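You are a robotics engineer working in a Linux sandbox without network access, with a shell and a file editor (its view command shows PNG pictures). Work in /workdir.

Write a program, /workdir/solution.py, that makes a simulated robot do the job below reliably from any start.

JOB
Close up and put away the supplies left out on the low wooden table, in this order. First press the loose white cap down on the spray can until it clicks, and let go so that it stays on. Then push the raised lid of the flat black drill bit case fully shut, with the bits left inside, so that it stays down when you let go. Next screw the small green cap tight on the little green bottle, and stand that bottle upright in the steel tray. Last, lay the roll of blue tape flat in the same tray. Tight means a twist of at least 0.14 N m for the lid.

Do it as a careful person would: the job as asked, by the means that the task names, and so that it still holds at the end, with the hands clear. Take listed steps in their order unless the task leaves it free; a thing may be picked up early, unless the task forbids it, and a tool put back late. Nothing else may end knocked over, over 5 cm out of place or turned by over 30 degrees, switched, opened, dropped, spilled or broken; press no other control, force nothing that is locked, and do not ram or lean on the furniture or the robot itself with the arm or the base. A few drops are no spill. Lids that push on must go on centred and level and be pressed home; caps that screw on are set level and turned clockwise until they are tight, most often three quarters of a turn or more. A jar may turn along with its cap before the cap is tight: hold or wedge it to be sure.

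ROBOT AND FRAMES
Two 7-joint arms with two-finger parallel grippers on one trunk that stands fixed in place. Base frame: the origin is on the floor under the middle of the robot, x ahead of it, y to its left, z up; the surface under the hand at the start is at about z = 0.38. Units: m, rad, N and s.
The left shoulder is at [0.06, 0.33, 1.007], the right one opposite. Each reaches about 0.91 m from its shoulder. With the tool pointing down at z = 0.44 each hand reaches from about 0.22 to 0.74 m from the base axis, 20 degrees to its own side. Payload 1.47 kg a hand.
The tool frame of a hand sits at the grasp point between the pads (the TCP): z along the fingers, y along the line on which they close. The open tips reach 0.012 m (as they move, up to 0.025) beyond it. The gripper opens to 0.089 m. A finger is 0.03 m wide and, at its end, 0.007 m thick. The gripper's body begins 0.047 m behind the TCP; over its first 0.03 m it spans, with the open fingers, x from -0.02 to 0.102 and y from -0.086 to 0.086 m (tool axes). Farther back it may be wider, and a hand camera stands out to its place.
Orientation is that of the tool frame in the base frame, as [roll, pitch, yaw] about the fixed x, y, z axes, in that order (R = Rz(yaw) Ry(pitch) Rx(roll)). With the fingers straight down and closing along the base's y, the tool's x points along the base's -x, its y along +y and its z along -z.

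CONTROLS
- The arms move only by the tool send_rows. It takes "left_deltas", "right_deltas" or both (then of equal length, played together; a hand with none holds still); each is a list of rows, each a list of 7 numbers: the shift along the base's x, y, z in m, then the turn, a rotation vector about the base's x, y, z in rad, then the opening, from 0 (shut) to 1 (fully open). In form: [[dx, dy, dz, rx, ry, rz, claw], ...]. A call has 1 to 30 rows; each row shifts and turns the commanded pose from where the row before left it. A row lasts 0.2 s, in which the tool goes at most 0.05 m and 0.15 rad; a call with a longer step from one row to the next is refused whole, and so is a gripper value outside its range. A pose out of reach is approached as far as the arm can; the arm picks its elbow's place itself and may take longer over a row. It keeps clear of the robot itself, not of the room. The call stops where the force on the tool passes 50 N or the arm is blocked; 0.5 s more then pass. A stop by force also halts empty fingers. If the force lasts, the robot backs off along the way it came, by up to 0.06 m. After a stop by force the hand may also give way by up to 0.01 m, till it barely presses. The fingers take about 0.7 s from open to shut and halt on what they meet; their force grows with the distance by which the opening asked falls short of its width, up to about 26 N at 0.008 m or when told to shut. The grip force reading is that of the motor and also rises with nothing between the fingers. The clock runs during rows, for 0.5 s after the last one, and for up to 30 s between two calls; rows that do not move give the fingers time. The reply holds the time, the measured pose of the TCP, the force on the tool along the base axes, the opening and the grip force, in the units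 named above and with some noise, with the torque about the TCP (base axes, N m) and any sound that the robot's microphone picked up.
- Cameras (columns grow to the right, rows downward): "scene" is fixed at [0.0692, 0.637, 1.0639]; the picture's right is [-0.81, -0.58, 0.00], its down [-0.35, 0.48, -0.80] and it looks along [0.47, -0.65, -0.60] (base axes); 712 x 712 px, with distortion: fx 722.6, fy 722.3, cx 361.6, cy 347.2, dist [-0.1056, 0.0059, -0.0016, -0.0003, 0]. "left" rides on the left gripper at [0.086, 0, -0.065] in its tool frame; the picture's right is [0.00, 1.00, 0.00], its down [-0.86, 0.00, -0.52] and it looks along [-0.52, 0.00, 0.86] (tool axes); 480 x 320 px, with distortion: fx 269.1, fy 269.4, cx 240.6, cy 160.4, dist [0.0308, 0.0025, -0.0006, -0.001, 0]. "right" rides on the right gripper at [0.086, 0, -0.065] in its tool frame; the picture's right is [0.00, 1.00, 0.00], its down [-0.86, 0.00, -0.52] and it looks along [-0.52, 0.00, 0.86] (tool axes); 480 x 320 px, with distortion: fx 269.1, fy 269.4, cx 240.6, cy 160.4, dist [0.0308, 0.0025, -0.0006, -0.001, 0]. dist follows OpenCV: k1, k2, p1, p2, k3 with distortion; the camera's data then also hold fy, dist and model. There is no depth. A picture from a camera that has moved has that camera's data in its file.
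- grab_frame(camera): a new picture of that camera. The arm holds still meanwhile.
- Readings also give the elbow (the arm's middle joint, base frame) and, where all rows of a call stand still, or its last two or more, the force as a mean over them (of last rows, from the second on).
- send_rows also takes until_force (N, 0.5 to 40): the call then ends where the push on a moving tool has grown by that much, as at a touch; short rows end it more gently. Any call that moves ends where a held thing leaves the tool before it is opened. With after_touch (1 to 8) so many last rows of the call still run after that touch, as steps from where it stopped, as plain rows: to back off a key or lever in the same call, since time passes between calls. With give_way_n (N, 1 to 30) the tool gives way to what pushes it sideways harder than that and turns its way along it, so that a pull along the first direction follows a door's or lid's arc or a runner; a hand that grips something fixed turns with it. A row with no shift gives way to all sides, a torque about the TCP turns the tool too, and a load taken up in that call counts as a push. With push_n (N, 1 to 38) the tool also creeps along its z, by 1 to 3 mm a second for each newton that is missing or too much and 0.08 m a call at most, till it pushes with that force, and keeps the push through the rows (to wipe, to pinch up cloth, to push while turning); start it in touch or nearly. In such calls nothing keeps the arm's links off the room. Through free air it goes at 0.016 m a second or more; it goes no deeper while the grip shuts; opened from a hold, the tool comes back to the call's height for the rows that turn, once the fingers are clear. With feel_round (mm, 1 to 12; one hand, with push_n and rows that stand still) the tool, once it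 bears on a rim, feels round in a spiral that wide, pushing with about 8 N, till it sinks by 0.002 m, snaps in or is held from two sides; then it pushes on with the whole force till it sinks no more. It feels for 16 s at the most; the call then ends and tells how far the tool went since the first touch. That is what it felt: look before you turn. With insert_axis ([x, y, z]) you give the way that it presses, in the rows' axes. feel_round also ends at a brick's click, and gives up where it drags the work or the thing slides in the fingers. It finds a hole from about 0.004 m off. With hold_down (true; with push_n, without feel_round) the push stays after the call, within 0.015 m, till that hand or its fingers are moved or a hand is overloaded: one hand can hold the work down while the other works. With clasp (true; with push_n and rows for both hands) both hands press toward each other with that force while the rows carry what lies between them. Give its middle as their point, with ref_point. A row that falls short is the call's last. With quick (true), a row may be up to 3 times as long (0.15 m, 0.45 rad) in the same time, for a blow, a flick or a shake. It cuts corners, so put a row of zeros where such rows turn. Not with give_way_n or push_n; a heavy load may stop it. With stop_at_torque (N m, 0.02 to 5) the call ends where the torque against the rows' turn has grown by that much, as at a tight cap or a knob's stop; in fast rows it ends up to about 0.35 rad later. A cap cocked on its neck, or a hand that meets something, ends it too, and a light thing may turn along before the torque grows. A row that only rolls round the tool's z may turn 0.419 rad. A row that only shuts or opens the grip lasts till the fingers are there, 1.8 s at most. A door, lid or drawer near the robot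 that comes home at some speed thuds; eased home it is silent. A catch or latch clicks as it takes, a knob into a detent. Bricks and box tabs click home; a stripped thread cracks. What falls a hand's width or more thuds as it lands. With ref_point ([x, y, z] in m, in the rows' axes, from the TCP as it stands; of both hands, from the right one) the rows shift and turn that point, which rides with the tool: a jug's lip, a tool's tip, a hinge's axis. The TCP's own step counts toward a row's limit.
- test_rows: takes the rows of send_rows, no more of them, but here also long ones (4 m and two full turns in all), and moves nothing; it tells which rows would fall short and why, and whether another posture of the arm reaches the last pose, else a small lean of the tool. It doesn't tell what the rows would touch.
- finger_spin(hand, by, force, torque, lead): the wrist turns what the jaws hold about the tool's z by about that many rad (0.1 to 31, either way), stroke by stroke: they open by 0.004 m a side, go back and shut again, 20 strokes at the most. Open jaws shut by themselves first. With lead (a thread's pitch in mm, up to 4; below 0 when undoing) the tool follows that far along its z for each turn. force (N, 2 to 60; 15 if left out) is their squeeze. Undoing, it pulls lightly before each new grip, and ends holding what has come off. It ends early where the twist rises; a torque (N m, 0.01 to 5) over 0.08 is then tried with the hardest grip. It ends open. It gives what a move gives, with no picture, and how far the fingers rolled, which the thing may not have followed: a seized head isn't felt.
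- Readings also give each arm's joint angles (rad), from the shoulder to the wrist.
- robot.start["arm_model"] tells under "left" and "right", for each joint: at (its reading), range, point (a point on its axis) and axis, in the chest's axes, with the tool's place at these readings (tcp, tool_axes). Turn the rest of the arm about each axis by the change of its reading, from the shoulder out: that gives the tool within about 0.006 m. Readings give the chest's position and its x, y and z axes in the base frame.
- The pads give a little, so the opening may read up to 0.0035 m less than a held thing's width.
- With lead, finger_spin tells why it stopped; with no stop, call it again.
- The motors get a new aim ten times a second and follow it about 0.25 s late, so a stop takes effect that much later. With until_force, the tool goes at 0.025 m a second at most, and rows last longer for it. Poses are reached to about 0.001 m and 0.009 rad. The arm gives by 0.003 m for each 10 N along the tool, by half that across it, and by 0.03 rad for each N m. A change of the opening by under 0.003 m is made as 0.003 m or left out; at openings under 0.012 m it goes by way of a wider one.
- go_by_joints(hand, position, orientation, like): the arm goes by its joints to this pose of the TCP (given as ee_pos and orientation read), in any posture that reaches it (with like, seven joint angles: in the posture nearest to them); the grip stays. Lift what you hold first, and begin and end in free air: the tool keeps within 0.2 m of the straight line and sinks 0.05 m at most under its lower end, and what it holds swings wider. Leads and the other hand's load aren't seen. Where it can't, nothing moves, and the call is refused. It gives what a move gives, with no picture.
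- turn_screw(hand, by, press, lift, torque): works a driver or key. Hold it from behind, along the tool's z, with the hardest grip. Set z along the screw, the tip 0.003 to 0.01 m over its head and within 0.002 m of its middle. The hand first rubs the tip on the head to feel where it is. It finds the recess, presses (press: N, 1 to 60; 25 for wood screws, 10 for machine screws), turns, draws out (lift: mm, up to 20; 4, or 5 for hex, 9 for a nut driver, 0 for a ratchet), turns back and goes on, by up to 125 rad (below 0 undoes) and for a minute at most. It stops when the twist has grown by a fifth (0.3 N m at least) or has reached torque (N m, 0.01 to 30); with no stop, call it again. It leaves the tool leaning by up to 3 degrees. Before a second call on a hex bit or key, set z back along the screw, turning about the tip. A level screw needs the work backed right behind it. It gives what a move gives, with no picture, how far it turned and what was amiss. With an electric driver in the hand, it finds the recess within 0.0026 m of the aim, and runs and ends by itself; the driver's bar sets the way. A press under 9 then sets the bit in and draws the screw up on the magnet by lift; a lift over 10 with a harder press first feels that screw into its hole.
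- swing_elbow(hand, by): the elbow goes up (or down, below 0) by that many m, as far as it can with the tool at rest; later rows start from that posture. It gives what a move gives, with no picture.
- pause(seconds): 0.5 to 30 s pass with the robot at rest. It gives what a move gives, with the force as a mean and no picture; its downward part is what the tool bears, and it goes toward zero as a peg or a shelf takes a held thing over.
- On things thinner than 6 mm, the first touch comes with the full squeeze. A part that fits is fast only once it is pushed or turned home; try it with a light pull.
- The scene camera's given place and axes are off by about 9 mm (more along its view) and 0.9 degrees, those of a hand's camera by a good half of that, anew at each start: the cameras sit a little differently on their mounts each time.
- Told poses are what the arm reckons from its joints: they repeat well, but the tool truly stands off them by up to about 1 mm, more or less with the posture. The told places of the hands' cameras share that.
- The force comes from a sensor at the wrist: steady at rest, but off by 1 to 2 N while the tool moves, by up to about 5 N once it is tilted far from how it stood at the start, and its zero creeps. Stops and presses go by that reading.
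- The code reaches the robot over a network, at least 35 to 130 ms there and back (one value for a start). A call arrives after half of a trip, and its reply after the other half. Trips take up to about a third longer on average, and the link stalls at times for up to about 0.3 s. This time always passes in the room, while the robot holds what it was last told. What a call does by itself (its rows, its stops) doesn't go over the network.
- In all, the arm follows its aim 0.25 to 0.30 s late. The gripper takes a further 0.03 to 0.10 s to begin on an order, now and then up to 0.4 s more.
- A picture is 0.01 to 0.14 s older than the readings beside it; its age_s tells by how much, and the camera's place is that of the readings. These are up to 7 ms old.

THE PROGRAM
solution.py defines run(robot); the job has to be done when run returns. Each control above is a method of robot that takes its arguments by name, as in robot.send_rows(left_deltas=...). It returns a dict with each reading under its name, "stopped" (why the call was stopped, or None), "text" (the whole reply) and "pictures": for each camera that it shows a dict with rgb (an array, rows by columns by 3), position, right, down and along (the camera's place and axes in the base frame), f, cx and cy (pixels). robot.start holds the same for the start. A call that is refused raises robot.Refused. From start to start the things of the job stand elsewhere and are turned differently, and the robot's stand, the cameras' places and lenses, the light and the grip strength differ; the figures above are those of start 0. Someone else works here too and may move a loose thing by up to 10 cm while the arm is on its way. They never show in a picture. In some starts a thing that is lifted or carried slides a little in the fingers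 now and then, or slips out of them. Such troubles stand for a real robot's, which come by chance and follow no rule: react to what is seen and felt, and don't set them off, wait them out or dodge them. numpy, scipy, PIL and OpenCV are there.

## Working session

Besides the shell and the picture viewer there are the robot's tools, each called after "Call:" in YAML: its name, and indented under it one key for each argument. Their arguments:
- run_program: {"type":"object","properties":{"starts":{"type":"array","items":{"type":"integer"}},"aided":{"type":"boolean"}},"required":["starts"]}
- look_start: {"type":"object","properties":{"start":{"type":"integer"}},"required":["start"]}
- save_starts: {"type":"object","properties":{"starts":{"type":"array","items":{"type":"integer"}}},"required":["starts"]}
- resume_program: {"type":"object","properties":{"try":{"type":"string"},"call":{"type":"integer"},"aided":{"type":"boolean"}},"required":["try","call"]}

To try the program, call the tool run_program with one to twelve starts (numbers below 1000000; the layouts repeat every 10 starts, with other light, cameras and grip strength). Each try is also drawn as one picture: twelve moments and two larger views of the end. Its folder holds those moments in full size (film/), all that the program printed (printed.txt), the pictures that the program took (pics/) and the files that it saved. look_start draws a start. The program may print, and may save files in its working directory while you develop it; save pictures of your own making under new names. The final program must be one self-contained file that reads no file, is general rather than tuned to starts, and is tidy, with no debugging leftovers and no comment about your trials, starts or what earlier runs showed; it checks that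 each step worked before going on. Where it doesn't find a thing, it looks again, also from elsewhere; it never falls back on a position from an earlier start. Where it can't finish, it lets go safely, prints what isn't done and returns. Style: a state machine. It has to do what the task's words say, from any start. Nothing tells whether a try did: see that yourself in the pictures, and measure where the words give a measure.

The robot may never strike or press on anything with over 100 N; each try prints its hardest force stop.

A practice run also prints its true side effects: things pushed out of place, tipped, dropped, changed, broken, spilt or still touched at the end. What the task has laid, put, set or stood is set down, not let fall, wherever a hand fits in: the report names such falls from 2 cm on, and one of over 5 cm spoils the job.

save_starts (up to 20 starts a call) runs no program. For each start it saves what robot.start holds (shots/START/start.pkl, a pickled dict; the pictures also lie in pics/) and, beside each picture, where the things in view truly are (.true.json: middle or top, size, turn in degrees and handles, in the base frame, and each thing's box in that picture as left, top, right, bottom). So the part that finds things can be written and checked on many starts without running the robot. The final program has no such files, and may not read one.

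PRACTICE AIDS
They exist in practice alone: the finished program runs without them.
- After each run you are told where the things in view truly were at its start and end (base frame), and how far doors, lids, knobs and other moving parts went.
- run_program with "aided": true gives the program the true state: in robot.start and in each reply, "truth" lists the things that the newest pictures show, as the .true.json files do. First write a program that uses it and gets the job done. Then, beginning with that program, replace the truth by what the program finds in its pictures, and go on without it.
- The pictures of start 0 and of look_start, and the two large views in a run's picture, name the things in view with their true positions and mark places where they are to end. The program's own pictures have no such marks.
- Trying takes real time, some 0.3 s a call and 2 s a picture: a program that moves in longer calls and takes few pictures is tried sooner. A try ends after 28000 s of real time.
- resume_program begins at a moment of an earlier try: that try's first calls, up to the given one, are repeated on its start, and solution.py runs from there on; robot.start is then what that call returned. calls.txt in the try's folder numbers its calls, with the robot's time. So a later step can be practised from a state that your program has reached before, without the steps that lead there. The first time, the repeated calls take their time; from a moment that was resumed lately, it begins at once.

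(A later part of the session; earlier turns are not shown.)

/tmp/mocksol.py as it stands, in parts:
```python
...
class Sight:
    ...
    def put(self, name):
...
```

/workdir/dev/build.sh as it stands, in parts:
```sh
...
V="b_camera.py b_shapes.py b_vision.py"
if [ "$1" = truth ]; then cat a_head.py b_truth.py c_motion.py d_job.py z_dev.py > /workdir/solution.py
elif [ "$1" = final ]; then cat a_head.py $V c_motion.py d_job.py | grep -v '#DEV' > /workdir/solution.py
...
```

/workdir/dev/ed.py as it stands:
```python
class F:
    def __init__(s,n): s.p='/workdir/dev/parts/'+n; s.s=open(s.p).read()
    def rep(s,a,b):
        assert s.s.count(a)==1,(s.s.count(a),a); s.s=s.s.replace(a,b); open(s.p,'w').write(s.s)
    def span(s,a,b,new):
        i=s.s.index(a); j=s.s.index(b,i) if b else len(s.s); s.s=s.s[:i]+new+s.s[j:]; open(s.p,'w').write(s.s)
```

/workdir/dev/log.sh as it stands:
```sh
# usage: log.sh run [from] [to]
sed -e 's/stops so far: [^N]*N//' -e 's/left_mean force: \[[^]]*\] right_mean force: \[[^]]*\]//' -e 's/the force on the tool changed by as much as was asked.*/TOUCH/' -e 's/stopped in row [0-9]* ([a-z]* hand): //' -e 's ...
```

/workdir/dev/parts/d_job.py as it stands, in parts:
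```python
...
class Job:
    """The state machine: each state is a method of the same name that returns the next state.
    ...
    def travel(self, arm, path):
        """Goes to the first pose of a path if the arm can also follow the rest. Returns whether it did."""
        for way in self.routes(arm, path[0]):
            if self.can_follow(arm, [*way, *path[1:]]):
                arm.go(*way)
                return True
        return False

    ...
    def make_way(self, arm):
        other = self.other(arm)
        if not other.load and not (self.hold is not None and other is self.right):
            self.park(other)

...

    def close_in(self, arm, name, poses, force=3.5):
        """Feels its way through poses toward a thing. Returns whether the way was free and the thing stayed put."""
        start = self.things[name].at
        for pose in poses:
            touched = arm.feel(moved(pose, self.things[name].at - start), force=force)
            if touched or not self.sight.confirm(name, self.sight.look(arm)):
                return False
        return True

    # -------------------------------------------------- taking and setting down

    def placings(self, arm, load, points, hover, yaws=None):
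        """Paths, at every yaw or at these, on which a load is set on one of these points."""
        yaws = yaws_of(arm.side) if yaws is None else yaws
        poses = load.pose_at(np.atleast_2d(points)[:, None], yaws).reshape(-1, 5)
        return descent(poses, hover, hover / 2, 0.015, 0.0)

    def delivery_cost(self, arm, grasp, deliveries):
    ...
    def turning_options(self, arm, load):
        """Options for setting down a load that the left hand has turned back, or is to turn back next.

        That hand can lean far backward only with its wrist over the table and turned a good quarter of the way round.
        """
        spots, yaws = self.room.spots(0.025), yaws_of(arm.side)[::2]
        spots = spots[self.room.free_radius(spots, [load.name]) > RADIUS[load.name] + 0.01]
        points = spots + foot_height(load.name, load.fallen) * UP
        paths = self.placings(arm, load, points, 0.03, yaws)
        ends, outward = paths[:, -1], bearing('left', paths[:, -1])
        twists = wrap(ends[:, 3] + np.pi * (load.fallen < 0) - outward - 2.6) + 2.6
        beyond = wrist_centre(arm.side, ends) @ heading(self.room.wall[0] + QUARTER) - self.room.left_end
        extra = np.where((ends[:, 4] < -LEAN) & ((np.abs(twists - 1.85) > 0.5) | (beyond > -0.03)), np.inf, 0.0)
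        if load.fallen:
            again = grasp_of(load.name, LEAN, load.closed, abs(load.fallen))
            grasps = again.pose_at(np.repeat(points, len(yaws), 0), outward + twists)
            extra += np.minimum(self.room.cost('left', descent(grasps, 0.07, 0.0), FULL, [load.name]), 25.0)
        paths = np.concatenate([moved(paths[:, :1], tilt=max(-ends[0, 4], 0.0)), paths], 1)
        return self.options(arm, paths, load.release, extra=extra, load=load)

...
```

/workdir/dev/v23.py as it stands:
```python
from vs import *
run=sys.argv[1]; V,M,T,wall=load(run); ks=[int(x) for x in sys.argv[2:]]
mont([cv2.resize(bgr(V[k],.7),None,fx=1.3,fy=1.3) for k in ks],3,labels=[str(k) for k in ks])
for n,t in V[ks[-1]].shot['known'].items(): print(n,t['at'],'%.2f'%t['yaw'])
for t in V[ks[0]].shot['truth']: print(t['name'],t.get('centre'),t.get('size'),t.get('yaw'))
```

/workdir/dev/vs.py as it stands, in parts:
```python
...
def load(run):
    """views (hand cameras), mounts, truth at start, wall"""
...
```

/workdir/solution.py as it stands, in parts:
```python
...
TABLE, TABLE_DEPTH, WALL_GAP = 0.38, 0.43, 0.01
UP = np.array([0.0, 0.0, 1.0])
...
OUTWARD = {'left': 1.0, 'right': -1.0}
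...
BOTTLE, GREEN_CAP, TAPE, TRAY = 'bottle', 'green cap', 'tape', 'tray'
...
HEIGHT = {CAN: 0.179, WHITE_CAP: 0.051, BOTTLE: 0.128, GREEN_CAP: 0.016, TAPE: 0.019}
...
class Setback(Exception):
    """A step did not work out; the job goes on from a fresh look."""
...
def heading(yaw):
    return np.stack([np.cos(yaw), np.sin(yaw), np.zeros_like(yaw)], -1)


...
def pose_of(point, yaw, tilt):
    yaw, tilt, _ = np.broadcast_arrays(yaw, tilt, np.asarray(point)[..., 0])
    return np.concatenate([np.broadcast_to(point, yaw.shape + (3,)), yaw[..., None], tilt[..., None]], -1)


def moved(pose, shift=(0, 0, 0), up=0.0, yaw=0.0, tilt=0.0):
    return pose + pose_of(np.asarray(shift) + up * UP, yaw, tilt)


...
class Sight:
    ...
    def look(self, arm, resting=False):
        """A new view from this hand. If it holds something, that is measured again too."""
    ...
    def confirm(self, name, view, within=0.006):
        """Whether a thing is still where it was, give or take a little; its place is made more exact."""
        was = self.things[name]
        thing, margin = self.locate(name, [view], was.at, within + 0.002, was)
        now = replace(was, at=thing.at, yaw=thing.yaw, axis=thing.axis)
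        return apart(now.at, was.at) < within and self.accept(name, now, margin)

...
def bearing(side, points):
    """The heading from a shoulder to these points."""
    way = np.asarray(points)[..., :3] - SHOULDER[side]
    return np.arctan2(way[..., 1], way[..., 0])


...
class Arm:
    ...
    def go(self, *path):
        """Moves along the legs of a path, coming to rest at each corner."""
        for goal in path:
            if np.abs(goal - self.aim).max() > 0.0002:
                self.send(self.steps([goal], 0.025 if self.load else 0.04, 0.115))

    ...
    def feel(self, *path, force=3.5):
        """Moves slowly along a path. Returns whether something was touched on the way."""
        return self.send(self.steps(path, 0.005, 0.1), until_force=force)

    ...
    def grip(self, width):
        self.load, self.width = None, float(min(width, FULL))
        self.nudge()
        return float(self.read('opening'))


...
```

```bash
cd /workdir/dev; sh log.sh 056_start410 57 | grep -v "try left" | cut -c1-200 | head -150
```

```text
57 bolts [ 0.783  16.3724] [[-0.039999999999999994,-0.019999999999999976],[0.0020000000000000434,0.03000000000000007]]
58 set upright
60 l 195.3 [0.3879,0.0432,0.6743] yaw -2.81 tilt 0.49 F [0.2,0.4,0.1] Tz -0.01 o 0.089 q [0.1,0.8,0.5,2.1,0.0,0.7,0.8]
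61 l 197.5 [0.3872,-0.0856,0.6383] yaw -1.94 tilt 0.65 F [0.3,0.4,0.1] Tz -0.02 o 0.089 q [0.1,1.0,0.7,2.1,0.5,0.1,1.1]
62 l 198.9 [0.3876,-0.0856,0.4807] yaw -1.94 tilt 0.65 F [0.8,0.3,-0.2] Tz -0.06 o 0.089 q [0.2,1.5,0.6,1.7,0.4,0.1,1.0]
63 look 10
64 SEE white cap reach 0.012 [ 0.3852 -0.0934  0.431 ]   [0.69] err [ 0.2 -0.4]
65 mouth 32 20
66 l 201.3 [0.3863,-0.0881,0.4455] yaw -1.94 tilt 0.65 F [0.3,0.3,0.0] Tz -0.02 o 0.089 q [0.2,1.6,0.6,1.6,0.4,0.1,1.0]
67 look 11
68 SEE white cap reach 0.008 [ 0.3854 -0.094   0.431 ]   [0.66] err [ 0.4 -1. ]
69 l 203.7 [0.3871,-0.0879,0.41] yaw -1.93 tilt 0.65 F [0.1,0.5,0.1] Tz -0.01 o 0.089 q [0.2,1.7,0.6,1.4,0.4,0.1,1.0]
70 look 12
71 SEE white cap reach 0.008 [ 0.3851 -0.0947  0.431 ]   [0.33] err [ 0.1 -1.7]
72 l 204.6 [0.3856,-0.0895,0.4104] yaw -1.94 tilt 0.65 F [0.2,0.5,0.3] Tz -0.02 o 0.089 q [0.2,1.7,0.6,1.4,0.4,0.1,1.0]
73 l 205.4 [0.387,-0.0896,0.4117] yaw -1.94 tilt 0.65 F [0.1,0.4,0.0] Tz -0.01 o 0.089 q [0.2,1.7,0.6,1.4,0.4,0.1,1.0]
74 l 207.3 [0.3869,-0.0897,0.412] yaw -1.94 tilt 0.65 F [0.1,0.5,0.2] Tz -0.01 o 0.0589 q [0.2,1.7,0.6,1.4,0.4,0.1,1.0]
75 look 13
76 HELD white cap 0.20 [-2.4 -0.1  0. ] lean 0.00 true [ -0.7  -0.2 -50.5] tilt 180
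77 l 208.5 [0.3864,-0.0899,0.4362] yaw -1.94 tilt 0.65 F [0.0,0.0,-0.6] Tz -0.03 o 0.0589 q [0.2,1.6,0.6,1.5,0.4,0.1,1.0]
78 look 14
79 HELD white cap 0.30 [-0.   0.7  1.8] lean 0.00 true [  1.4   0.3 -50.7] tilt 180
90 setback (note) unwind place for the white cap
91 l 231.3 [0.3892,0.2771,0.6934] yaw 1.66 tilt 0.17 F [0.2,-0.2,-0.4] Tz 0.0 o 0.0589 q [-0.1,0.3,0.2,2.6,-0.8,0.3,-0.6]
92 l 233.5 [0.3909,0.3999,0.7792] yaw 0.76 tilt 0.00 F [0.7,0.0,0.1] Tz -0.01 o 0.0589 q [-0.7,-0.0,0.5,2.7,0.0,0.4,-2.6]
93 l 234.9 [0.4212,0.3298,0.7587] yaw 0.54 tilt 0.20 F [0.2,0.4,-0.4] Tz 0.0 o 0.0589 q [-0.6,0.2,0.5,2.5,-0.0,0.6,-2.6]
94 r 236.3 [0.4203,-0.2201,0.7599] yaw -0.26 tilt 0.21 F [-0.2,0.2,-0.7] Tz 0.01 o 0.089 q [-0.3,0.3,0.5,2.4,-0.0,0.7,-2.6]
95 r 238.6 [0.3897,-0.3203,0.7809] yaw -0.52 tilt 0.00 F [0.1,0.1,-0.6] Tz 0.01 o 0.089 q [-0.4,-0.1,0.4,2.7,0.1,0.5,-2.6]
100 l 246.5 [0.267,-0.1355,0.4442] yaw 0.60 tilt 0.01 F [-0.1,0.3,-0.6] Tz 0.0 o 0.0589 q [1.1,1.4,0.0,1.6,-0.1,0.2,-1.3]
101 l 248.9 [0.2674,-0.1356,0.4452] yaw 0.60 tilt 0.92 F [-0.2,0.4,0.1] Tz 0.0 o 0.0589 q [0.2,1.9,0.8,1.3,-0.2,0.7,-2.1]
102 look 15
103 truth white cap [0.263,-0.138,0.44] tilt 90
104 HELD white cap 0.35 [-0.   0.3  2.1] lean -1.00 true [-25.8  -0.1 -27.8] tilt 90
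105 l 249.9 [0.267,-0.1365,0.4429] yaw 0.60 tilt 0.92 F [0.1,0.5,-0.4] Tz -0.01 o 0.0589 q [0.2,1.9,0.8,1.3,-0.2,0.7,-2.1]
106 l 251.9 [0.2671,-0.1361,0.418] yaw 0.60 tilt 0.92 F [-0.1,0.0,0.7] Tz -0.04 o 0.0589 q [0.2,1.9,0.8,1.2,-0.2,0.7,-2.2] TOUCH
107 look 16
108 HELD white cap 0.35 [0.  0.  0.1] lean -1.00 true [-26.6  -0.4 -29.7] tilt 90
109 lowered True height 4.3
110 l 253.1 [0.2671,-0.136,0.4179] yaw 0.60 tilt 0.92 F [0.0,0.1,0.3] Tz -0.04 o 0.073 q [0.2,1.9,0.8,1.2,-0.2,0.7,-2.2]
111 l 254.2 [0.267,-0.1359,0.488] yaw 0.60 tilt 0.92 F [0.4,-0.1,0.2] Tz -0.08 o 0.073 q [0.1,1.7,0.8,1.5,-0.2,0.6,-2.1]
112 l 255.2 [0.2669,-0.1359,0.488] yaw 0.60 tilt 0.92 F [0.3,-0.1,0.1] Tz -0.08 o 0.089 q [0.1,1.7,0.8,1.5,-0.2,0.6,-2.1]
113 look 17
114 SEE white cap reach 0.012 [ 0.2843 -0.1272  0.413 ]   [0.63] err [20.3 14.8]
115 setback (note) unwind white cap
116 l 257.6 [0.2672,-0.1363,0.6401] yaw 0.60 tilt 0.92 F [0.2,-0.1,-0.3] Tz -0.08 o 0.089 q [-0.0,1.4,0.9,1.9,-0.2,0.6,-1.9]
117 l 261.2 [0.3902,0.4007,0.7801] yaw 0.75 tilt 0.00 F [0.0,0.3,0.0] Tz -0.01 o 0.089 q [-2.0,0.1,1.8,2.7,-0.3,0.5,-2.4]
118 l 262.5 [0.4199,0.3308,0.7592] yaw 0.55 tilt 0.20 F [0.5,0.2,0.0] Tz -0.02 o 0.089 q [-1.2,0.4,1.1,2.5,-0.4,0.7,-2.3]
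119 take up [-1.168  0.398  1.072  2.48  -0.424  0.695 -2.332] [-0.5568  0.2043  0.5     2.4936 -0.0054  0.6449 -2.644 ]
120 l 264.0 [0.4198,0.33,0.7599] yaw 0.55 tilt 0.20 F [0.4,0.4,-0.4] Tz -0.02 o 0.089 q [-0.5,0.2,0.5,2.5,0.0,0.6,-2.7]
121 l 264.8 [0.4203,0.3298,0.7599] yaw 0.55 tilt 0.20 F [0.5,0.2,-0.6] Tz -0.02 o 0.089 q [-0.5,0.2,0.5,2.5,-0.0,0.6,-2.6]
122 r 266.0 [0.4199,-0.2197,0.7602] yaw -0.25 tilt 0.21 F [0.2,0.0,-0.5] Tz 0.01 o 0.089 q [-0.3,0.3,0.5,2.4,-0.0,0.7,-2.6]
123 setback (note) relay white cap
124 r 293.9 [0.3891,-0.3203,0.7807] yaw -0.53 tilt 0.01 F [0.3,0.3,-0.6] Tz 0.0 o 0.089 q [-0.4,-0.1,0.4,2.8,0.1,0.4,-2.6]
127 l 300.7 [0.2928,-0.0589,0.662] yaw -3.09 tilt 0.22 F [0.3,0.4,-0.3] Tz -0.02 o 0.089 q [0.9,0.6,0.1,2.2,0.2,0.5,0.8]
128 l 302.4 [0.2665,-0.1403,0.641] yaw -2.54 tilt 0.30 F [-0.1,0.3,-0.3] Tz -0.01 o 0.089 q [0.9,0.8,0.2,2.0,0.5,0.4,1.2]
129 l 304.0 [0.2666,-0.1397,0.4914] yaw -2.54 tilt 0.30 F [0.4,0.3,-0.3] Tz -0.02 o 0.089 q [0.9,1.2,0.2,1.7,0.5,0.2,1.1]
130 look 18
131 SEE white cap reach 0.012 [ 0.2844 -0.1284  0.413 ]   [0.64] err [20.4 13.6]
132 l 306.4 [0.2667,-0.1415,0.4567] yaw -2.55 tilt 0.30 F [0.1,0.3,0.0] Tz -0.02 o 0.089 q [0.9,1.4,0.2,1.6,0.5,0.2,1.1]
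133 look 19
134 SEE white cap reach 0.008 [ 0.2847 -0.1276  0.413 ]   [0.56] err [20.7 14.4]
135 l 308.8 [0.2664,-0.1405,0.422] yaw -2.55 tilt 0.30 F [-0.1,0.3,0.5] Tz -0.01 o 0.089 q [0.9,1.5,0.2,1.5,0.5,0.2,1.1]
136 look 20
137 SEE white cap reach 0.008 [ 0.2853 -0.1291  0.413 ]   [0.54] err [21.3 12.9]
138 l 309.8 [0.2677,-0.1418,0.4213] yaw -2.54 tilt 0.30 F [-0.1,0.3,-0.1] Tz -0.01 o 0.089 q [0.9,1.5,0.2,1.5,0.5,0.2,1.1]
139 l 310.6 [0.2664,-0.1429,0.4214] yaw -2.54 tilt 0.30 F [0.1,0.3,-0.1] Tz -0.01 o 0.089 q [0.9,1.5,0.2,1.5,0.5,0.2,1.1]
140 l 312.3 [0.2664,-0.1424,0.4215] yaw -2.54 tilt 0.30 F [0.1,0.3,0.4] Tz -0.01 o 0.0589 q [0.9,1.5,0.2,1.5,0.5,0.2,1.1]
141 look 21
142 HELD white cap 0.51 [ 0.9 -0.   0. ] lean 1.00 true [ 24.7  -0.2 -25.5] tilt 90
143 l 313.6 [0.2664,-0.1423,0.4464] yaw -2.54 tilt 0.30 F [0.4,0.3,-0.1] Tz -0.03 o 0.0589 q [0.9,1.4,0.2,1.6,0.5,0.2,1.1]
144 look 22
145 HELD white cap 0.51 [ 0.1  0.1 -0.7] lean 1.00 true [ 23.8  -0.2 -26.4] tilt 90
147 l 316.3 [0.2658,-0.1418,0.4761] yaw -2.54 tilt 0.30 F [-0.1,0.6,-0.4] Tz -0.01 o 0.0589 q [0.9,1.3,0.2,1.7,0.5,0.2,1.1]
148 l 320.7 [0.4636,0.2768,0.4757] yaw -2.99 tilt 0.31 F [0.4,-0.1,-0.2] Tz -0.04 o 0.0589 q [0.1,1.2,0.0,1.8,0.1,0.4,0.1]
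149 l 321.7 [0.4636,0.2775,0.4527] yaw -2.99 tilt 0.30 F [-0.4,0.6,0.1] Tz 0.0 o 0.0589 q [0.1,1.3,0.0,1.8,0.1,0.4,0.1]
150 look 23
151 HELD white cap 0.54 [0.1 0.  0.7] lean 1.00 true [ 24.6  -1.  -25. ] tilt 90
152 l 322.7 [0.4636,0.2775,0.4519] yaw -2.99 tilt 0.30 F [-0.1,0.3,-0.1] Tz -0.02 o 0.0589 q [0.1,1.3,0.0,1.8,0.1,0.4,0.1]
153 l 325.0 [0.4648,0.2776,0.4213] yaw -2.99 tilt 0.31 F [0.1,0.5,1.1] Tz -0.02 o 0.0589 q [0.1,1.4,0.0,1.7,0.1,0.4,0.1] TOUCH
154 lowered True height -0.2
155 l 326.4 [0.4638,0.2774,0.4215] yaw -2.99 tilt 0.31 F [0.1,0.4,0.2] Tz -0.01 o 0.073 q [0.1,1.4,0.0,1.7,0.1,0.4,0.1]
156 l 327.4 [0.4622,0.2776,0.4909] yaw -2.99 tilt 0.30 F [0.2,0.7,0.2] Tz 0.0 o 0.073 q [0.1,1.1,0.0,1.9,0.1,0.4,0.1]
157 l 328.4 [0.4641,0.2772,0.4912] yaw -2.99 tilt 0.30 F [0.4,0.1,0.7] Tz -0.03 o 0.089 q [0.1,1.1,0.0,1.9,0.1,0.4,0.1]
158 look 24
159 SEE white cap reach 0.012 [0.4863 0.2786 0.413 ]   [0.56] err [24.3  3.6]
161 setback (note) unwind white cap
162 l 331.1 [0.4638,0.2776,0.6405] yaw -2.99 tilt 0.30 F [0.5,0.3,0.5] Tz -0.02 o 0.089 q [0.1,0.7,0.0,2.1,0.1,0.6,0.2]
163 l 336.3 [0.3901,0.3998,0.7808] yaw 0.76 tilt 0.00 F [0.5,0.2,-0.2] Tz -0.01 o 0.089 q [-0.4,-0.0,0.2,2.7,0.0,0.4,-2.6]
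164 l 337.6 [0.4205,0.3293,0.7608] yaw 0.55 tilt 0.20 F [0.5,0.3,-0.2] Tz -0.02 o 0.089 q [-0.4,0.2,0.3,2.5,0.1,0.6,-2.7]
165 take up [-0.351  0.185  0.305  2.494  0.061  0.646 -2.695] [-0.5568  0.2043  0.5     2.4936 -0.0054  0.6449 -2.644 ]
166 l 338.6 [0.4204,0.3293,0.7599] yaw 0.55 tilt 0.20 F [0.1,0.3,0.4] Tz -0.02 o 0.089 q [-0.6,0.2,0.5,2.5,-0.0,0.6,-2.6]
167 l 339.4 [0.4201,0.3308,0.76] yaw 0.55 tilt 0.21 F [0.2,0.4,0.4] Tz -0.01 o 0.089 q [-0.6,0.2,0.5,2.5,0.0,0.7,-2.7]
168 r 340.6 [0.4185,-0.2196,0.7605] yaw -0.25 tilt 0.20 F [0.3,0.4,-0.8] Tz 0.01 o 0.089 q [-0.2,0.2,0.5,2.4,-0.0,0.7,-2.6]
169 r 342.6 [0.389,-0.3201,0.7809] yaw -0.52 tilt 0.00 F [0.3,0.2,-0.8] Tz 0.01 o 0.089 q [-0.4,-0.1,0.4,2.8,0.1,0.4,-2.6]
171 setback (note) relay white cap
173 l 367.2 [0.4605,0.2756,0.6406] yaw 0.17 tilt 0.01 F [0.8,0.5,0.0] Tz 0.0 o 0.089 q [-0.1,0.6,0.2,2.4,-0.6,0.2,-2.4]
174 l 368.6 [0.4614,0.2747,0.4909] yaw 0.17 tilt 0.01 F [0.3,0.3,0.2] Tz -0.01 o 0.089 q [0.1,1.1,-0.0,2.1,-0.6,-0.1,-2.3]
175 look 25
176 SEE white cap reach 0.012 [0.4853 0.2792 0.413 ]   [0.59] err [23.3  4.2]
177 l 371.0 [0.4606,0.2765,0.4557] yaw 0.17 tilt 0.01 F [0.3,0.2,-0.2] Tz -0.01 o 0.089 q [0.1,1.2,-0.1,2.0,-0.6,-0.1,-2.3]
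178 look 26
179 SEE white cap reach 0.008 [0.4855 0.2789 0.413 ]   [0.55] err [23.5  3.9]
180 l 373.4 [0.4602,0.2761,0.4206] yaw 0.17 tilt 0.01 F [0.3,-0.1,-0.3] Tz 0.0 o 0.089 q [0.1,1.4,-0.1,1.9,-0.6,-0.1,-2.3]
181 look 27
182 SEE white cap reach 0.008 [0.486  0.2789 0.413 ]   [0.45] err [24.   3.9]
183 l 374.4 [0.4599,0.2761,0.4207] yaw 0.17 tilt 0.01 F [0.1,0.2,-0.1] Tz -0.01 o 0.089 q [0.1,1.4,-0.1,1.9,-0.6,-0.1,-2.3]
184 l 375.2 [0.4611,0.275,0.4209] yaw 0.17 tilt 0.01 F [-0.3,0.4,-0.2] Tz -0.01 o 0.089 q [0.1,1.4,-0.1,1.9,-0.6,-0.1,-2.3]
185 l 376.9 [0.4614,0.275,0.4215] yaw 0.17 tilt 0.01 F [-0.2,0.3,0.7] Tz -0.01 o 0.0579 q [0.1,1.4,-0.1,1.9,-0.6,-0.1,-2.3]
186 look 28
187 HELD white cap 0.41 [-1.3  0.4  0. ] lean -1.00 true [-25.3   0.1 -26.5] tilt 90
188 l 378.1 [0.4604,0.275,0.4456] yaw 0.17 tilt 0.01 F [0.1,0.3,-0.3] Tz -0.02 o 0.0579 q [0.1,1.3,-0.1,1.9,-0.7,-0.1,-2.3]
189 look 29
190 HELD white cap 0.54 [-2.2  0.   7.2] lean -1.00 true [-24.   -0.3 -25.6] tilt 90
192 l 380.7 [0.4631,0.2816,0.444] yaw 0.01 tilt 0.01 F [0.0,0.6,-0.4] Tz -0.01 o 0.0579 q [0.0,1.3,-0.1,1.9,-0.7,-0.1,-2.4]
193 look 30
194 HELD white cap 0.56 [-0.1 -0.   0. ] lean -1.00 true [-21.5  -0.  -33.2] tilt 90
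195 l 382.8 [0.4639,0.2811,0.4214] yaw 0.01 tilt 0.01 F [-0.2,0.1,0.2] Tz -0.01 o 0.0579 q [0.0,1.4,-0.1,1.8,-0.7,-0.1,-2.4] TOUCH
196 look 31
197 HELD white cap 0.56 [-0.1 -0.1 -0.3] lean -1.00 true [-21.1  -0.5 -33.6] tilt 90
198 lowered True height 6.8
199 l 384.1 [0.464,0.2812,0.4214] yaw 0.01 tilt 0.01 F [-0.1,0.2,-0.2] Tz -0.01 o 0.0733 q [0.0,1.4,-0.1,1.8,-0.7,-0.1,-2.4]
200 l 385.2 [0.4633,0.2811,0.4915] yaw 0.00 tilt 0.01 F [0.2,0.2,-0.1] Tz -0.02 o 0.0733 q [0.0,1.1,-0.0,2.0,-0.8,-0.0,-2.3]
201 l 386.2 [0.4633,0.2812,0.4915] yaw 0.00 tilt 0.01 F [0.3,0.4,0.0] Tz -0.01 o 0.089 q [0.0,1.1,-0.0,2.0,-0.8,-0.0,-2.3]
202 look 32
203 SEE white cap reach 0.012 [0.4876 0.2816 0.413 ]   [0.59] err [23.6 -0.4]
205 l 388.9 [0.4565,0.2812,0.4898] yaw 0.01 tilt 0.64 F [0.3,-0.2,-0.2] Tz 0.05 o 0.089 q [0.8,1.6,-0.4,2.2,0.1,-1.1,-2.3]
206 look 33
207 SEE white cap reach 0.012 [0.4881 0.2818 0.413 ]   [0.5] err [24.1 -0.2]
208 l 391.3 [0.4576,0.2815,0.4545] yaw 0.01 tilt 0.64 F [0.6,0.3,-0.3] Tz 0.0 o 0.089 q [0.8,1.7,-0.4,2.1,0.1,-1.1,-2.3]
209 look 34
210 SEE white cap reach 0.008 [0.4867 0.2836 0.413 ]   [0.44] err [22.7  1.6]
211 l 393.7 [0.4562,0.283,0.4192] yaw 0.01 tilt 0.64 F [0.8,-0.2,-0.2] Tz 0.06 o 0.089 q [0.8,1.8,-0.4,1.9,0.2,-1.0,-2.3]
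212 look 35
213 SEE white cap reach 0.008 [0.4846 0.2908 0.413 ]   [0.54] err [20.6  8.8]
214 l 394.9 [0.4552,0.2834,0.4895] yaw 0.01 tilt 0.64 F [1.1,-0.3,-0.4] Tz 0.05 o 0.089 q [0.8,1.6,-0.4,2.2,0.1,-1.1,-2.3]
216 l 396.4 [0.4562,0.2818,0.4887] yaw 0.06 tilt 0.64 F [0.6,0.3,-0.2] Tz 0.0 o 0.089 q [0.8,1.6,-0.4,2.2,0.1,-1.1,-2.3]
217 look 36
218 SEE white cap reach 0.012 [0.4877 0.2817 0.413 ]   [0.51] err [23.7 -0.3]
219 l 398.8 [0.4569,0.2803,0.4536] yaw 0.06 tilt 0.64 F [0.8,0.6,-0.1] Tz -0.02 o 0.089 q [0.8,1.7,-0.4,2.1,0.2,-1.0,-2.3]
220 look 37
221 SEE white cap reach 0.008 [0.487  0.2826 0.413 ]   [0.49] err [23.   0.6]
222 l 401.2 [0.4564,0.2808,0.4185] yaw 0.06 tilt 0.64 F [0.3,0.3,-0.2] Tz 0.0 o 0.089 q [0.8,1.8,-0.4,1.9,0.2,-1.0,-2.3]
223 look 38
224 SEE white cap reach 0.008 [0.4824 0.2933 0.413 ]   [0.51] err [18.4 11.3]
225 l 402.5 [0.4562,0.2807,0.4893] yaw 0.06 tilt 0.64 F [0.9,0.6,-0.5] Tz -0.02 o 0.089 q [0.8,1.6,-0.4,2.2,0.1,-1.1,-2.3]
227 l 404.0 [0.4561,0.2817,0.4889] yaw 0.04 tilt 0.64 F [0.6,0.3,-0.6] Tz 0.01 o 0.089 q [0.8,1.6,-0.4,2.2,0.1,-1.1,-2.3]
228 look 39
229 SEE white cap reach 0.012 [0.4878 0.2817 0.413 ]   [0.51] err [23.8 -0.3]
230 l 406.4 [0.4571,0.2804,0.4532] yaw 0.04 tilt 0.64 F [0.9,0.2,-0.3] Tz 0.02 o 0.089 q [0.8,1.7,-0.4,2.1,0.2,-1.0,-2.3]
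231 look 40
```

```bash
cd /workdir/dev; sh log.sh 056_start410 231 | grep -v "try left\|^[0-9]* [lr] \|look\|take up" | cut -c1-150 | head -70
```

```text
232 SEE white cap reach 0.008 [0.487  0.2827 0.413 ]   [0.5] err [23.   0.7]
235 SEE white cap reach 0.008 [0.4856 0.2769 0.413 ]   [0.49] err [21.6 -5.1]
239 HELD white cap 0.50 [2.9 0.3 0. ] lean -1.00 true [-19.6  -0.2 -25.5] tilt 90
242 HELD white cap 0.41 [0.  0.3 0.7] lean -1.00 true [-21.6  -0.4 -26. ] tilt 90
250 truth white cap [0.318,-0.119,0.432] tilt 0
251 HELD white cap 0.35 [-0.1  0.5  2.8] lean 0.01 true [-1.3 -0.2 -3. ] tilt 0
256 HELD white cap 0.63 [-1.7 -0.3 -4.8] lean 0.01 true [-1.  -1.3 -6.1] tilt 0
257 lowered True height 1.8
262 SEE white cap reach 0.012 [ 0.3188 -0.12    0.38  ]   [0.8] err [-1.2 -0. ]
263 mouth 26 0
264 fetch white cap
267 try right cost 0.86 [ 0.3188 -0.12    0.418  -1.65    0.    ]
271 SEE white cap reach 0.012 [ 0.3195 -0.1207  0.38  ]   [0.58] err [-0.5 -0.7]
272 mouth 32 0
275 SEE white cap reach 0.008 [ 0.3198 -0.1203  0.38  ]   [0.57] err [-0.2 -0.3]
278 SEE white cap reach 0.008 [ 0.3199 -0.1202  0.38  ]   [0.55] err [-0.1 -0.2]
282 HELD white cap 0.42 [-0.1  0.5  0. ] lean 0.00 true [-0.2  0.4  0.5] tilt 0
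285 HELD white cap 0.24 [0.  0.5 1. ] lean 0.00 true [-0.1  0.   0. ] tilt 0
286 fit white cap
287 try right cost 0.37 [ 0.3822 -0.3963  0.5642 -1.05    0.    ]
292 HELD white cap 0.33 [-0.2 -0.1 -0.9] lean -0.00 true [-1.2 -0.7 -0.6] tilt 0
293 SEE spray can reach 0.012 [ 0.3831 -0.3953  0.38  ]   [0.58 1.   0.78] err [0.1 0.7]
296 HELD white cap 0.25 [-0.1  0.1  0.4] lean -0.00 true [-0.3 -0.8  0.9] tilt 0
297 SEE spray can reach 0.008 [ 0.3832 -0.3956  0.38  ]   [0.61 1.   0.9 ] err [0.2 0.4]
300 lowered True height -0.7
305 SEE spray can reach 0.012 [ 0.3835 -0.3966  0.38  ]  closed [0.56 0.32 1.  ] err [ 0.5 -0.6]
306 shut case
313 SEE drill bit case reach 0.012 [0.5089 0.0106 0.38  ] yaw -0.00  [ 0.79  0.17  0.08  0.17  0.3   0.39  1.    0.46  0.25  0.1   0.06  0.12  0.12  0
327 SEE drill bit case reach 0.012 [0.5101 0.0089 0.38  ] yaw 0.00 closed [ 0.79  1.    0.42  0.25 -0.03  0.24  0.16  0.16  0.81  0.27  0.03  0.21  0.
328 stage bottle
329 hold [ 0.4779 -0.1002  0.38    0.2027  0.96  ] cost 1.03 rank 0 [ 1.1  0.6 -0.4  2.4 -2.7  0.5  0.2]
330 hold [ 0.4671 -0.1171  0.38    0.1819  0.96  ] cost 1.03 rank 1 [ 1.1  0.6 -0.4  2.5 -2.7  0.5  0.2]
331 hold [ 0.4671 -0.1171  0.38    0.1069  0.96  ] cost 1.04 rank 2 [ 1.1  0.6 -0.4  2.4 -2.6  0.5  0.2]
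337 SEE bottle reach 0.012 [0.699  0.1688 0.38  ]   [0.72 1.   0.38] err [-1.  -0.2]
340 SEE bottle reach 0.008 [0.6995 0.169  0.38  ]   [0.72 1.   0.42] err [-0.5  0. ]
343 SEE bottle reach 0.008 [0.6995 0.1689 0.38  ]   [0.73 1.   0.43] err [-0.5 -0.1]
346 HELD bottle 0.68 [-0.8  0.4  0. ] lean 0.01 true [ 0.5  0.6 -0. ] tilt 0
349 HELD bottle 0.71 [ 0.6  0.2 -0.3] lean -0.00 true [1.3 0.4 0.1] tilt 0
355 HELD bottle 0.69 [ 0.2 -0.1  0. ] lean -0.00 true [ 1.  -0.   0.4] tilt 0
358 lowered True height 0.0
363 SEE bottle reach 0.012 [ 0.4637 -0.1176  0.38  ]   [0.69 1.   0.34] err [-1.3 -0.6]
364 fetch green cap
370 SEE green cap reach 0.012 [0.5694 0.2502 0.38  ]   [0.82] err [-0.6  0.2]
373 SEE green cap reach 0.008 [0.5691 0.25   0.38  ]   [0.81] err [-0.9  0. ]
376 SEE green cap reach 0.008 [0.5693 0.2503 0.38  ]   [0.73] err [-0.7  0.3]
380 HELD green cap 0.66 [0.2 0.8 0. ] lean 0.01 true [ 0.8  0.4 -0. ] tilt 0
383 HELD green cap 0.68 [-0.   0.1 -0.4] lean 0.01 true [ 0.4 -0.3 -0.1] tilt 0
384 hold bottle
392 hold [ 0.4637 -0.1176  0.38    0.1092  0.96  ] cost 1.05 rank 0 [ 1.1  0.6 -0.4  2.5 -2.6  0.5  0.2]
398 truth green cap [0.392,0.401,0.763] tilt 0
399 SEE bottle reach 0.014 [ 0.4658 -0.1172  0.38  ]   [0.74 1.   0.46] err [ 0.8 -0.2]
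402 SEE bottle reach 0.014 [ 0.469  -0.1173  0.38  ]   [0.67 1.   0.51] err [ 4.  -0.3]
412 seat green cap
416 HELD green cap 0.58 [ 2.1 -0.5  7.1] lean 0.01 true [ 1.4 -1.2  7.4] tilt 0
417 SEE bottle reach 0.012 [ 0.4646 -0.1185  0.38  ]   [0.6  1.   0.25] err [-0.4 -0.5]
420 HELD green cap 0.52 [0.  0.1 1.4] lean 0.00 true [-0.4 -1.2  2. ] tilt 0
421 SEE bottle reach 0.008 [ 0.4649 -0.1185  0.38  ]   [0.55 1.   0.84] err [-0.1 -0.5]
424 lowered True height 0.0
426 tighten
430 screwed 0.81 twist 0.02 holder -0.07
435 screwed 1.61 twist 0.02 holder -0.04
440 screwed 2.41 twist 0.03 holder -0.10
445 screwed 3.21 twist 0.03 holder -0.06
451 screwed 4.01 twist 0.03 holder -0.05
459 screwed 4.57 twist 0.22 holder -0.25
483 stow bottle
485 try right cost 14.11 [ 0.4644 -0.1192  0.513  -0.6     0.    ]
489 SEE bottle reach 0.012 [ 0.4651 -0.1184  0.38  ]  closed [0.6  0.33 1.  ] err [0.1 0.6]
492 SEE bottle reach 0.008 [ 0.4654 -0.1183  0.38  ]  closed [0.62 0.33 1.  ] err [0.4 0.7]
495 SEE bottle reach 0.008 [ 0.4653 -0.1184  0.38  ]  closed [0.65 0.37 1.  ] err [0.3 0.6]
```

```bash
cd /workdir/dev; python3 v23.py 056_start410 12 13 17 28 29 34 35 38 2>&1 | tail -3
```

```text
box bolt [0.274, 0.051, 0.39] [0.014, 0.014, 0.022] 31.0
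job sheet [0.556, 0.135, 0.381] None None
lid [0.57, 0.25, 0.388] [0.028, 0.028, 0.016] -90.0
```

View /workdir/pics/m0.png

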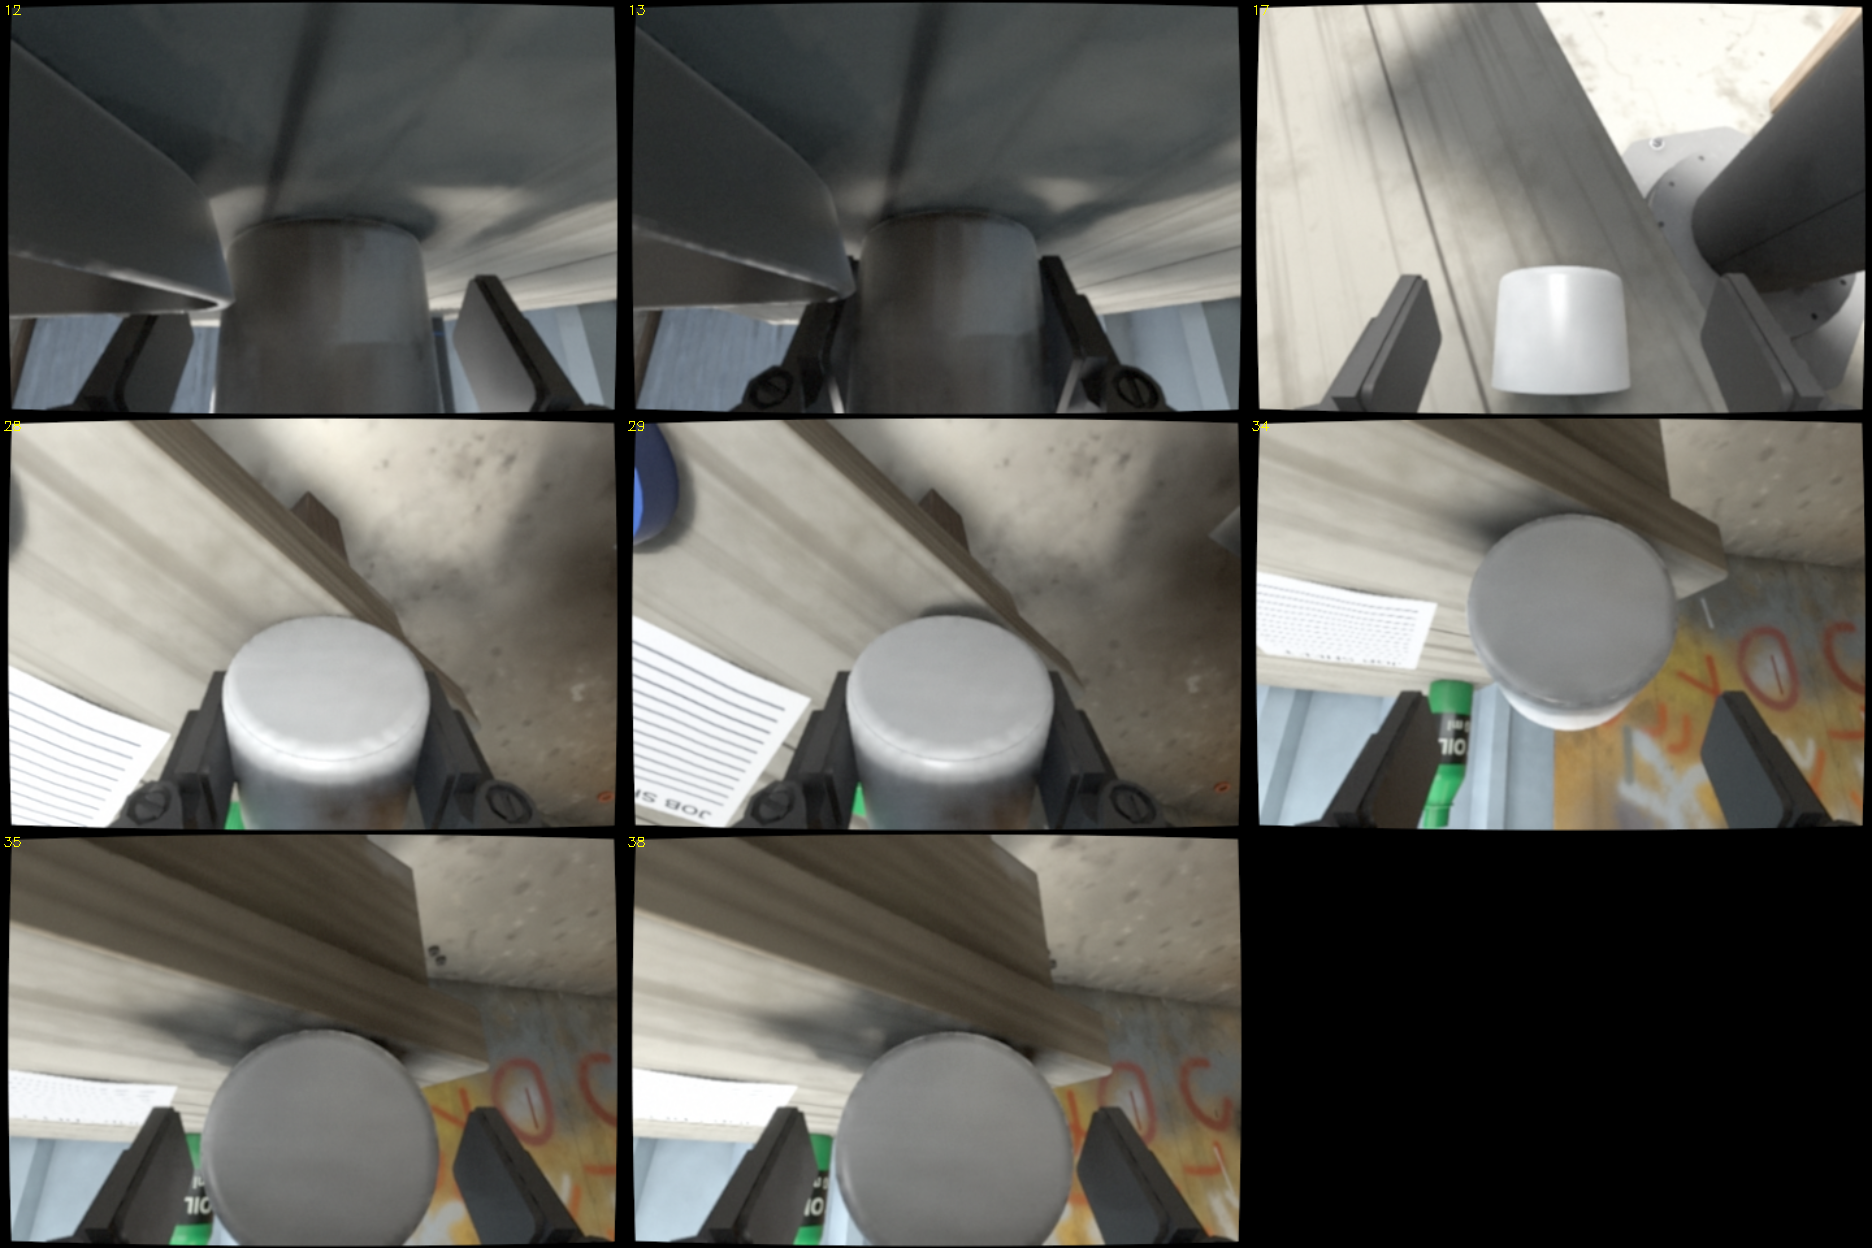

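```bash
cd /workdir/dev; cat > p71.py <<'EOF'
from ed import F
f=F('d_job.py')
f.span('''    def close_in(self''','''    # -------------------------------------------------- taking''','''    def close_in(self, arm, name, poses):
        """Feels its way through poses toward a thing. Returns whether the way was free and the thing stayed put.

        A fallen thing is taken at such a slant that too little of it shows from the last pose.
        """
        start = self.things[name]
        for count, pose in enumerate(poses, 1):
            if arm.feel(moved(pose, self.things[name].at - start.at)):
                return False
            if not (start.fallen and count == len(poses) or self.sight.confirm(name, self.sight.look(arm))):
                return False
        return True

''')
f.rep('''        if load.fallen:
            again =''','''        if load.fallen:
            depth = self.room.wall[1] - ends[:, :3] @ heading(self.room.wall[0])
            extra += 150 * np.clip(depth - TABLE_DEPTH + 0.09, 0, None)
            again =''')
EOF
python3 p71.py; grep -n "close_in" parts/*.py; grep -n "def turning_options" -A24 parts/d_job.py
cat > parts/z_topple.py <<'EOF'


_survey = Job.survey
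def survey(self):
    state = _survey(self)
    if not getattr(self, 'toppled', False):
        self.toppled = True
        import os
        name = TOPPLE
        b = self.things.pop(name); arm = self.left if b.at[1] > 0 else self.right
        way = heading(self.room.wall[0] + PUSH)
        p = pose_of(b.at + (HEIGHT[name] + 0.008) * UP - 0.05 * way, bearing(arm.side, b.at) + OUTWARD[arm.side] * 0.3, 0.0)
        self.things[name] = b
        arm.grip(0.0)
        self.make_way(arm)
        self.travel(arm, [moved(p, up=0.15)])
        arm.go(p); arm.feel(moved(p, 0.085 * way), force=8); arm.go(moved(arm.aim, up=0.15))
        del self.things[name]
        raise Setback('toppled')
    return state
Job.survey = survey
TOPPLE, PUSH = BOTTLE, -2.2
EOF
sh build.sh vision; cat parts/z_topple.py >> ../solution.py
```

```text
parts/d_job.py:305:    def close_in(self, arm, name, poses):
parts/d_job.py:367:            if self.close_in(arm, name, path[1::2]):
474:    def turning_options(self, arm, load):
475-        """Options for setting down a load that the left hand has turned back, or is to turn back next.
476-
477-        That hand can lean far backward only with its wrist over the table and turned a good quarter of the way round.
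478-        """
479-        spots, yaws = self.room.spots(0.025), yaws_of(arm.side)[::2]
480-        spots = spots[self.room.free_radius(spots, [load.name]) > RADIUS[load.name] + 0.01]
481-        points = spots + foot_height(load.name, load.fallen) * UP
482-        paths = self.placings(arm, load, points, 0.03, yaws)
483-        ends, outward = paths[:, -1], bearing('left', paths[:, -1])
484-        twists = wrap(ends[:, 3] + np.pi * (load.fallen < 0) - outward - 2.6) + 2.6
485-        beyond = wrist_centre(arm.side, ends) @ heading(self.room.wall[0] + QUARTER) - self.room.left_end
486-        extra = np.where((ends[:, 4] < -LEAN) & ((np.abs(twists - 1.85) > 0.5) | (beyond > -0.03)), np.inf, 0.0)
487-        if load.fallen:
488-            depth = self.room.wall[1] - ends[:, :3] @ heading(self.room.wall[0])
489-            extra += 150 * np.clip(depth - TABLE_DEPTH + 0.09, 0, None)
490-            again = grasp_of(load.name, LEAN, load.closed, abs(load.fallen))
491-            grasps = again.pose_at(np.repeat(points, len(yaws), 0), outward + twists)
492-            extra += np.minimum(self.room.cost('left', descent(grasps, 0.07, 0.0), FULL, [load.name]), 25.0)
493-        paths = np.concatenate([moved(paths[:, :1], tilt=max(-ends[0, 4], 0.0)), paths], 1)
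494-        return self.options(arm, paths, load.release, extra=extra, load=load)
495-
496-    def set_upright(self):
497-        """Turns a fallen thing back by quarter turns: the hand leans one way to take it, the other to set it down."""
498-        def turned_back(arm, load):
```

Call:
run_program:
  starts: [8,1]
  aided: true

```text
start 8: the program ran to its end; ended at 511 s after 368 calls; force stops 0; side effects: none; picture: runs/057_start8/film.png
truly, at the start (base frame, m): spray can middle [0.598, -0.285, 0.469], turned -28.0 degrees; drill bit case lid middle [0.545, -0.19, 0.428], turned to 100.0 degrees (shut 0.0, open 120.0); empty oil bottle middle [0.726, -0.116, 0.444], turned 1.0 degrees; bolt dish top [0.361, -0.234, 0.384], turned 147.0 degrees; insulating tape middle [0.395, -0.079, 0.389], turned -22.0 degrees; lid middle [0.28, -0.37, 0.406], turned -90.0 degrees; box bolt middle [0.372, -0.291, 0.39], turned 112.0 degrees; box bolt middle [0.331, -0.263, 0.39], turned 112.0 degrees; parts tray middle [0.361, -0.234, 0.392], turned 147.0 degrees; lid middle [0.57, 0.05, 0.388], turned -90.0 degrees; job sheet middle [0.556, -0.065, 0.381], its own corners [[0.511, 0.014, 0.38], [0.466, -0.081, 0.381], [0.6, -0.143, 0.38], [0.645, -0.048, 0.38]], 100% lying open
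truly, at the end (base frame, m): spray can middle [0.596, -0.283, 0.469], turned -28.0 degrees; drill bit case lid middle [0.51, -0.19, 0.403], turned to -0.0 degrees (shut 0.0, open 120.0); empty oil bottle middle [0.404, -0.25, 0.448], turned 12.0 degrees; bolt dish top [0.361, -0.234, 0.384], turned 147.0 degrees; insulating tape middle [0.335, -0.218, 0.393], turned -121.0 degrees; lid middle [0.404, -0.25, 0.508], turned -140.0 degrees; lid middle [0.596, -0.283, 0.553], turned 45.0 degrees; box bolt middle [0.372, -0.291, 0.39], turned 112.0 degrees; box bolt middle [0.331, -0.263, 0.39], turned 112.0 degrees; parts tray middle [0.361, -0.234, 0.392], turned 147.0 degrees
truly, parts that move: drill bit case lid turns from 0 (shut) to 120 (open) degrees: 100 at the start, -0 to 100 on the way, -0 at the end

start 1: the program ran to its end; ended at 683 s after 456 calls; force stops 0; side effects: none; picture: runs/057_start1/film.png
truly, at the start (base frame, m): spray can middle [0.518, -0.203, 0.469], turned -45.0 degrees; drill bit case lid middle [0.545, 0.01, 0.428], turned to 100.0 degrees (shut 0.0, open 120.0); empty oil bottle middle [0.678, -0.028, 0.444], turned 129.0 degrees; bolt dish top [0.311, -0.003, 0.384], turned 83.0 degrees; insulating tape middle [0.43, 0.12, 0.389], turned -90.0 degrees; lid middle [0.57, 0.25, 0.388], turned -90.0 degrees; job sheet middle [0.556, 0.135, 0.381], its own corners [[0.511, 0.214, 0.38], [0.466, 0.119, 0.381], [0.6, 0.057, 0.38], [0.645, 0.152, 0.38]], 100% lying open; lid middle [0.28, -0.17, 0.406], turned -90.0 degrees; drill bit case middle [0.51, 0.01, 0.39], turned -90.0 degrees; drill bit middle [0.524, 0.01, 0.387], turned -90.0 degrees; drill bit middle [0.51, 0.015, 0.387], turned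 -90.0 degrees; drill bit middle [0.496, 0.02, 0.387], turned -90.0 degrees; parts tray middle [0.311, -0.003, 0.392], turned 83.0 degrees; box bolt middle [0.265, -0.038, 0.39], turned 48.0 degrees
truly, at the end (base frame, m): spray can middle [0.518, -0.203, 0.469], turned -45.0 degrees; drill bit case lid middle [0.512, 0.008, 0.403], turned to -0.0 degrees (shut 0.0, open 120.0); empty oil bottle middle [0.317, -0.048, 0.448], turned 120.0 degrees; bolt dish top [0.311, -0.003, 0.384], turned 83.0 degrees; insulating tape middle [0.315, 0.031, 0.393], turned 94.0 degrees; lid middle [0.518, -0.203, 0.553], turned 4.0 degrees; lid middle [0.317, -0.048, 0.508], turned -142.0 degrees
truly, parts that move: drill bit case lid turns from 0 (shut) to 120 (open) degrees: 100 at the start, -0 to 100 on the way, -0 at the end
```

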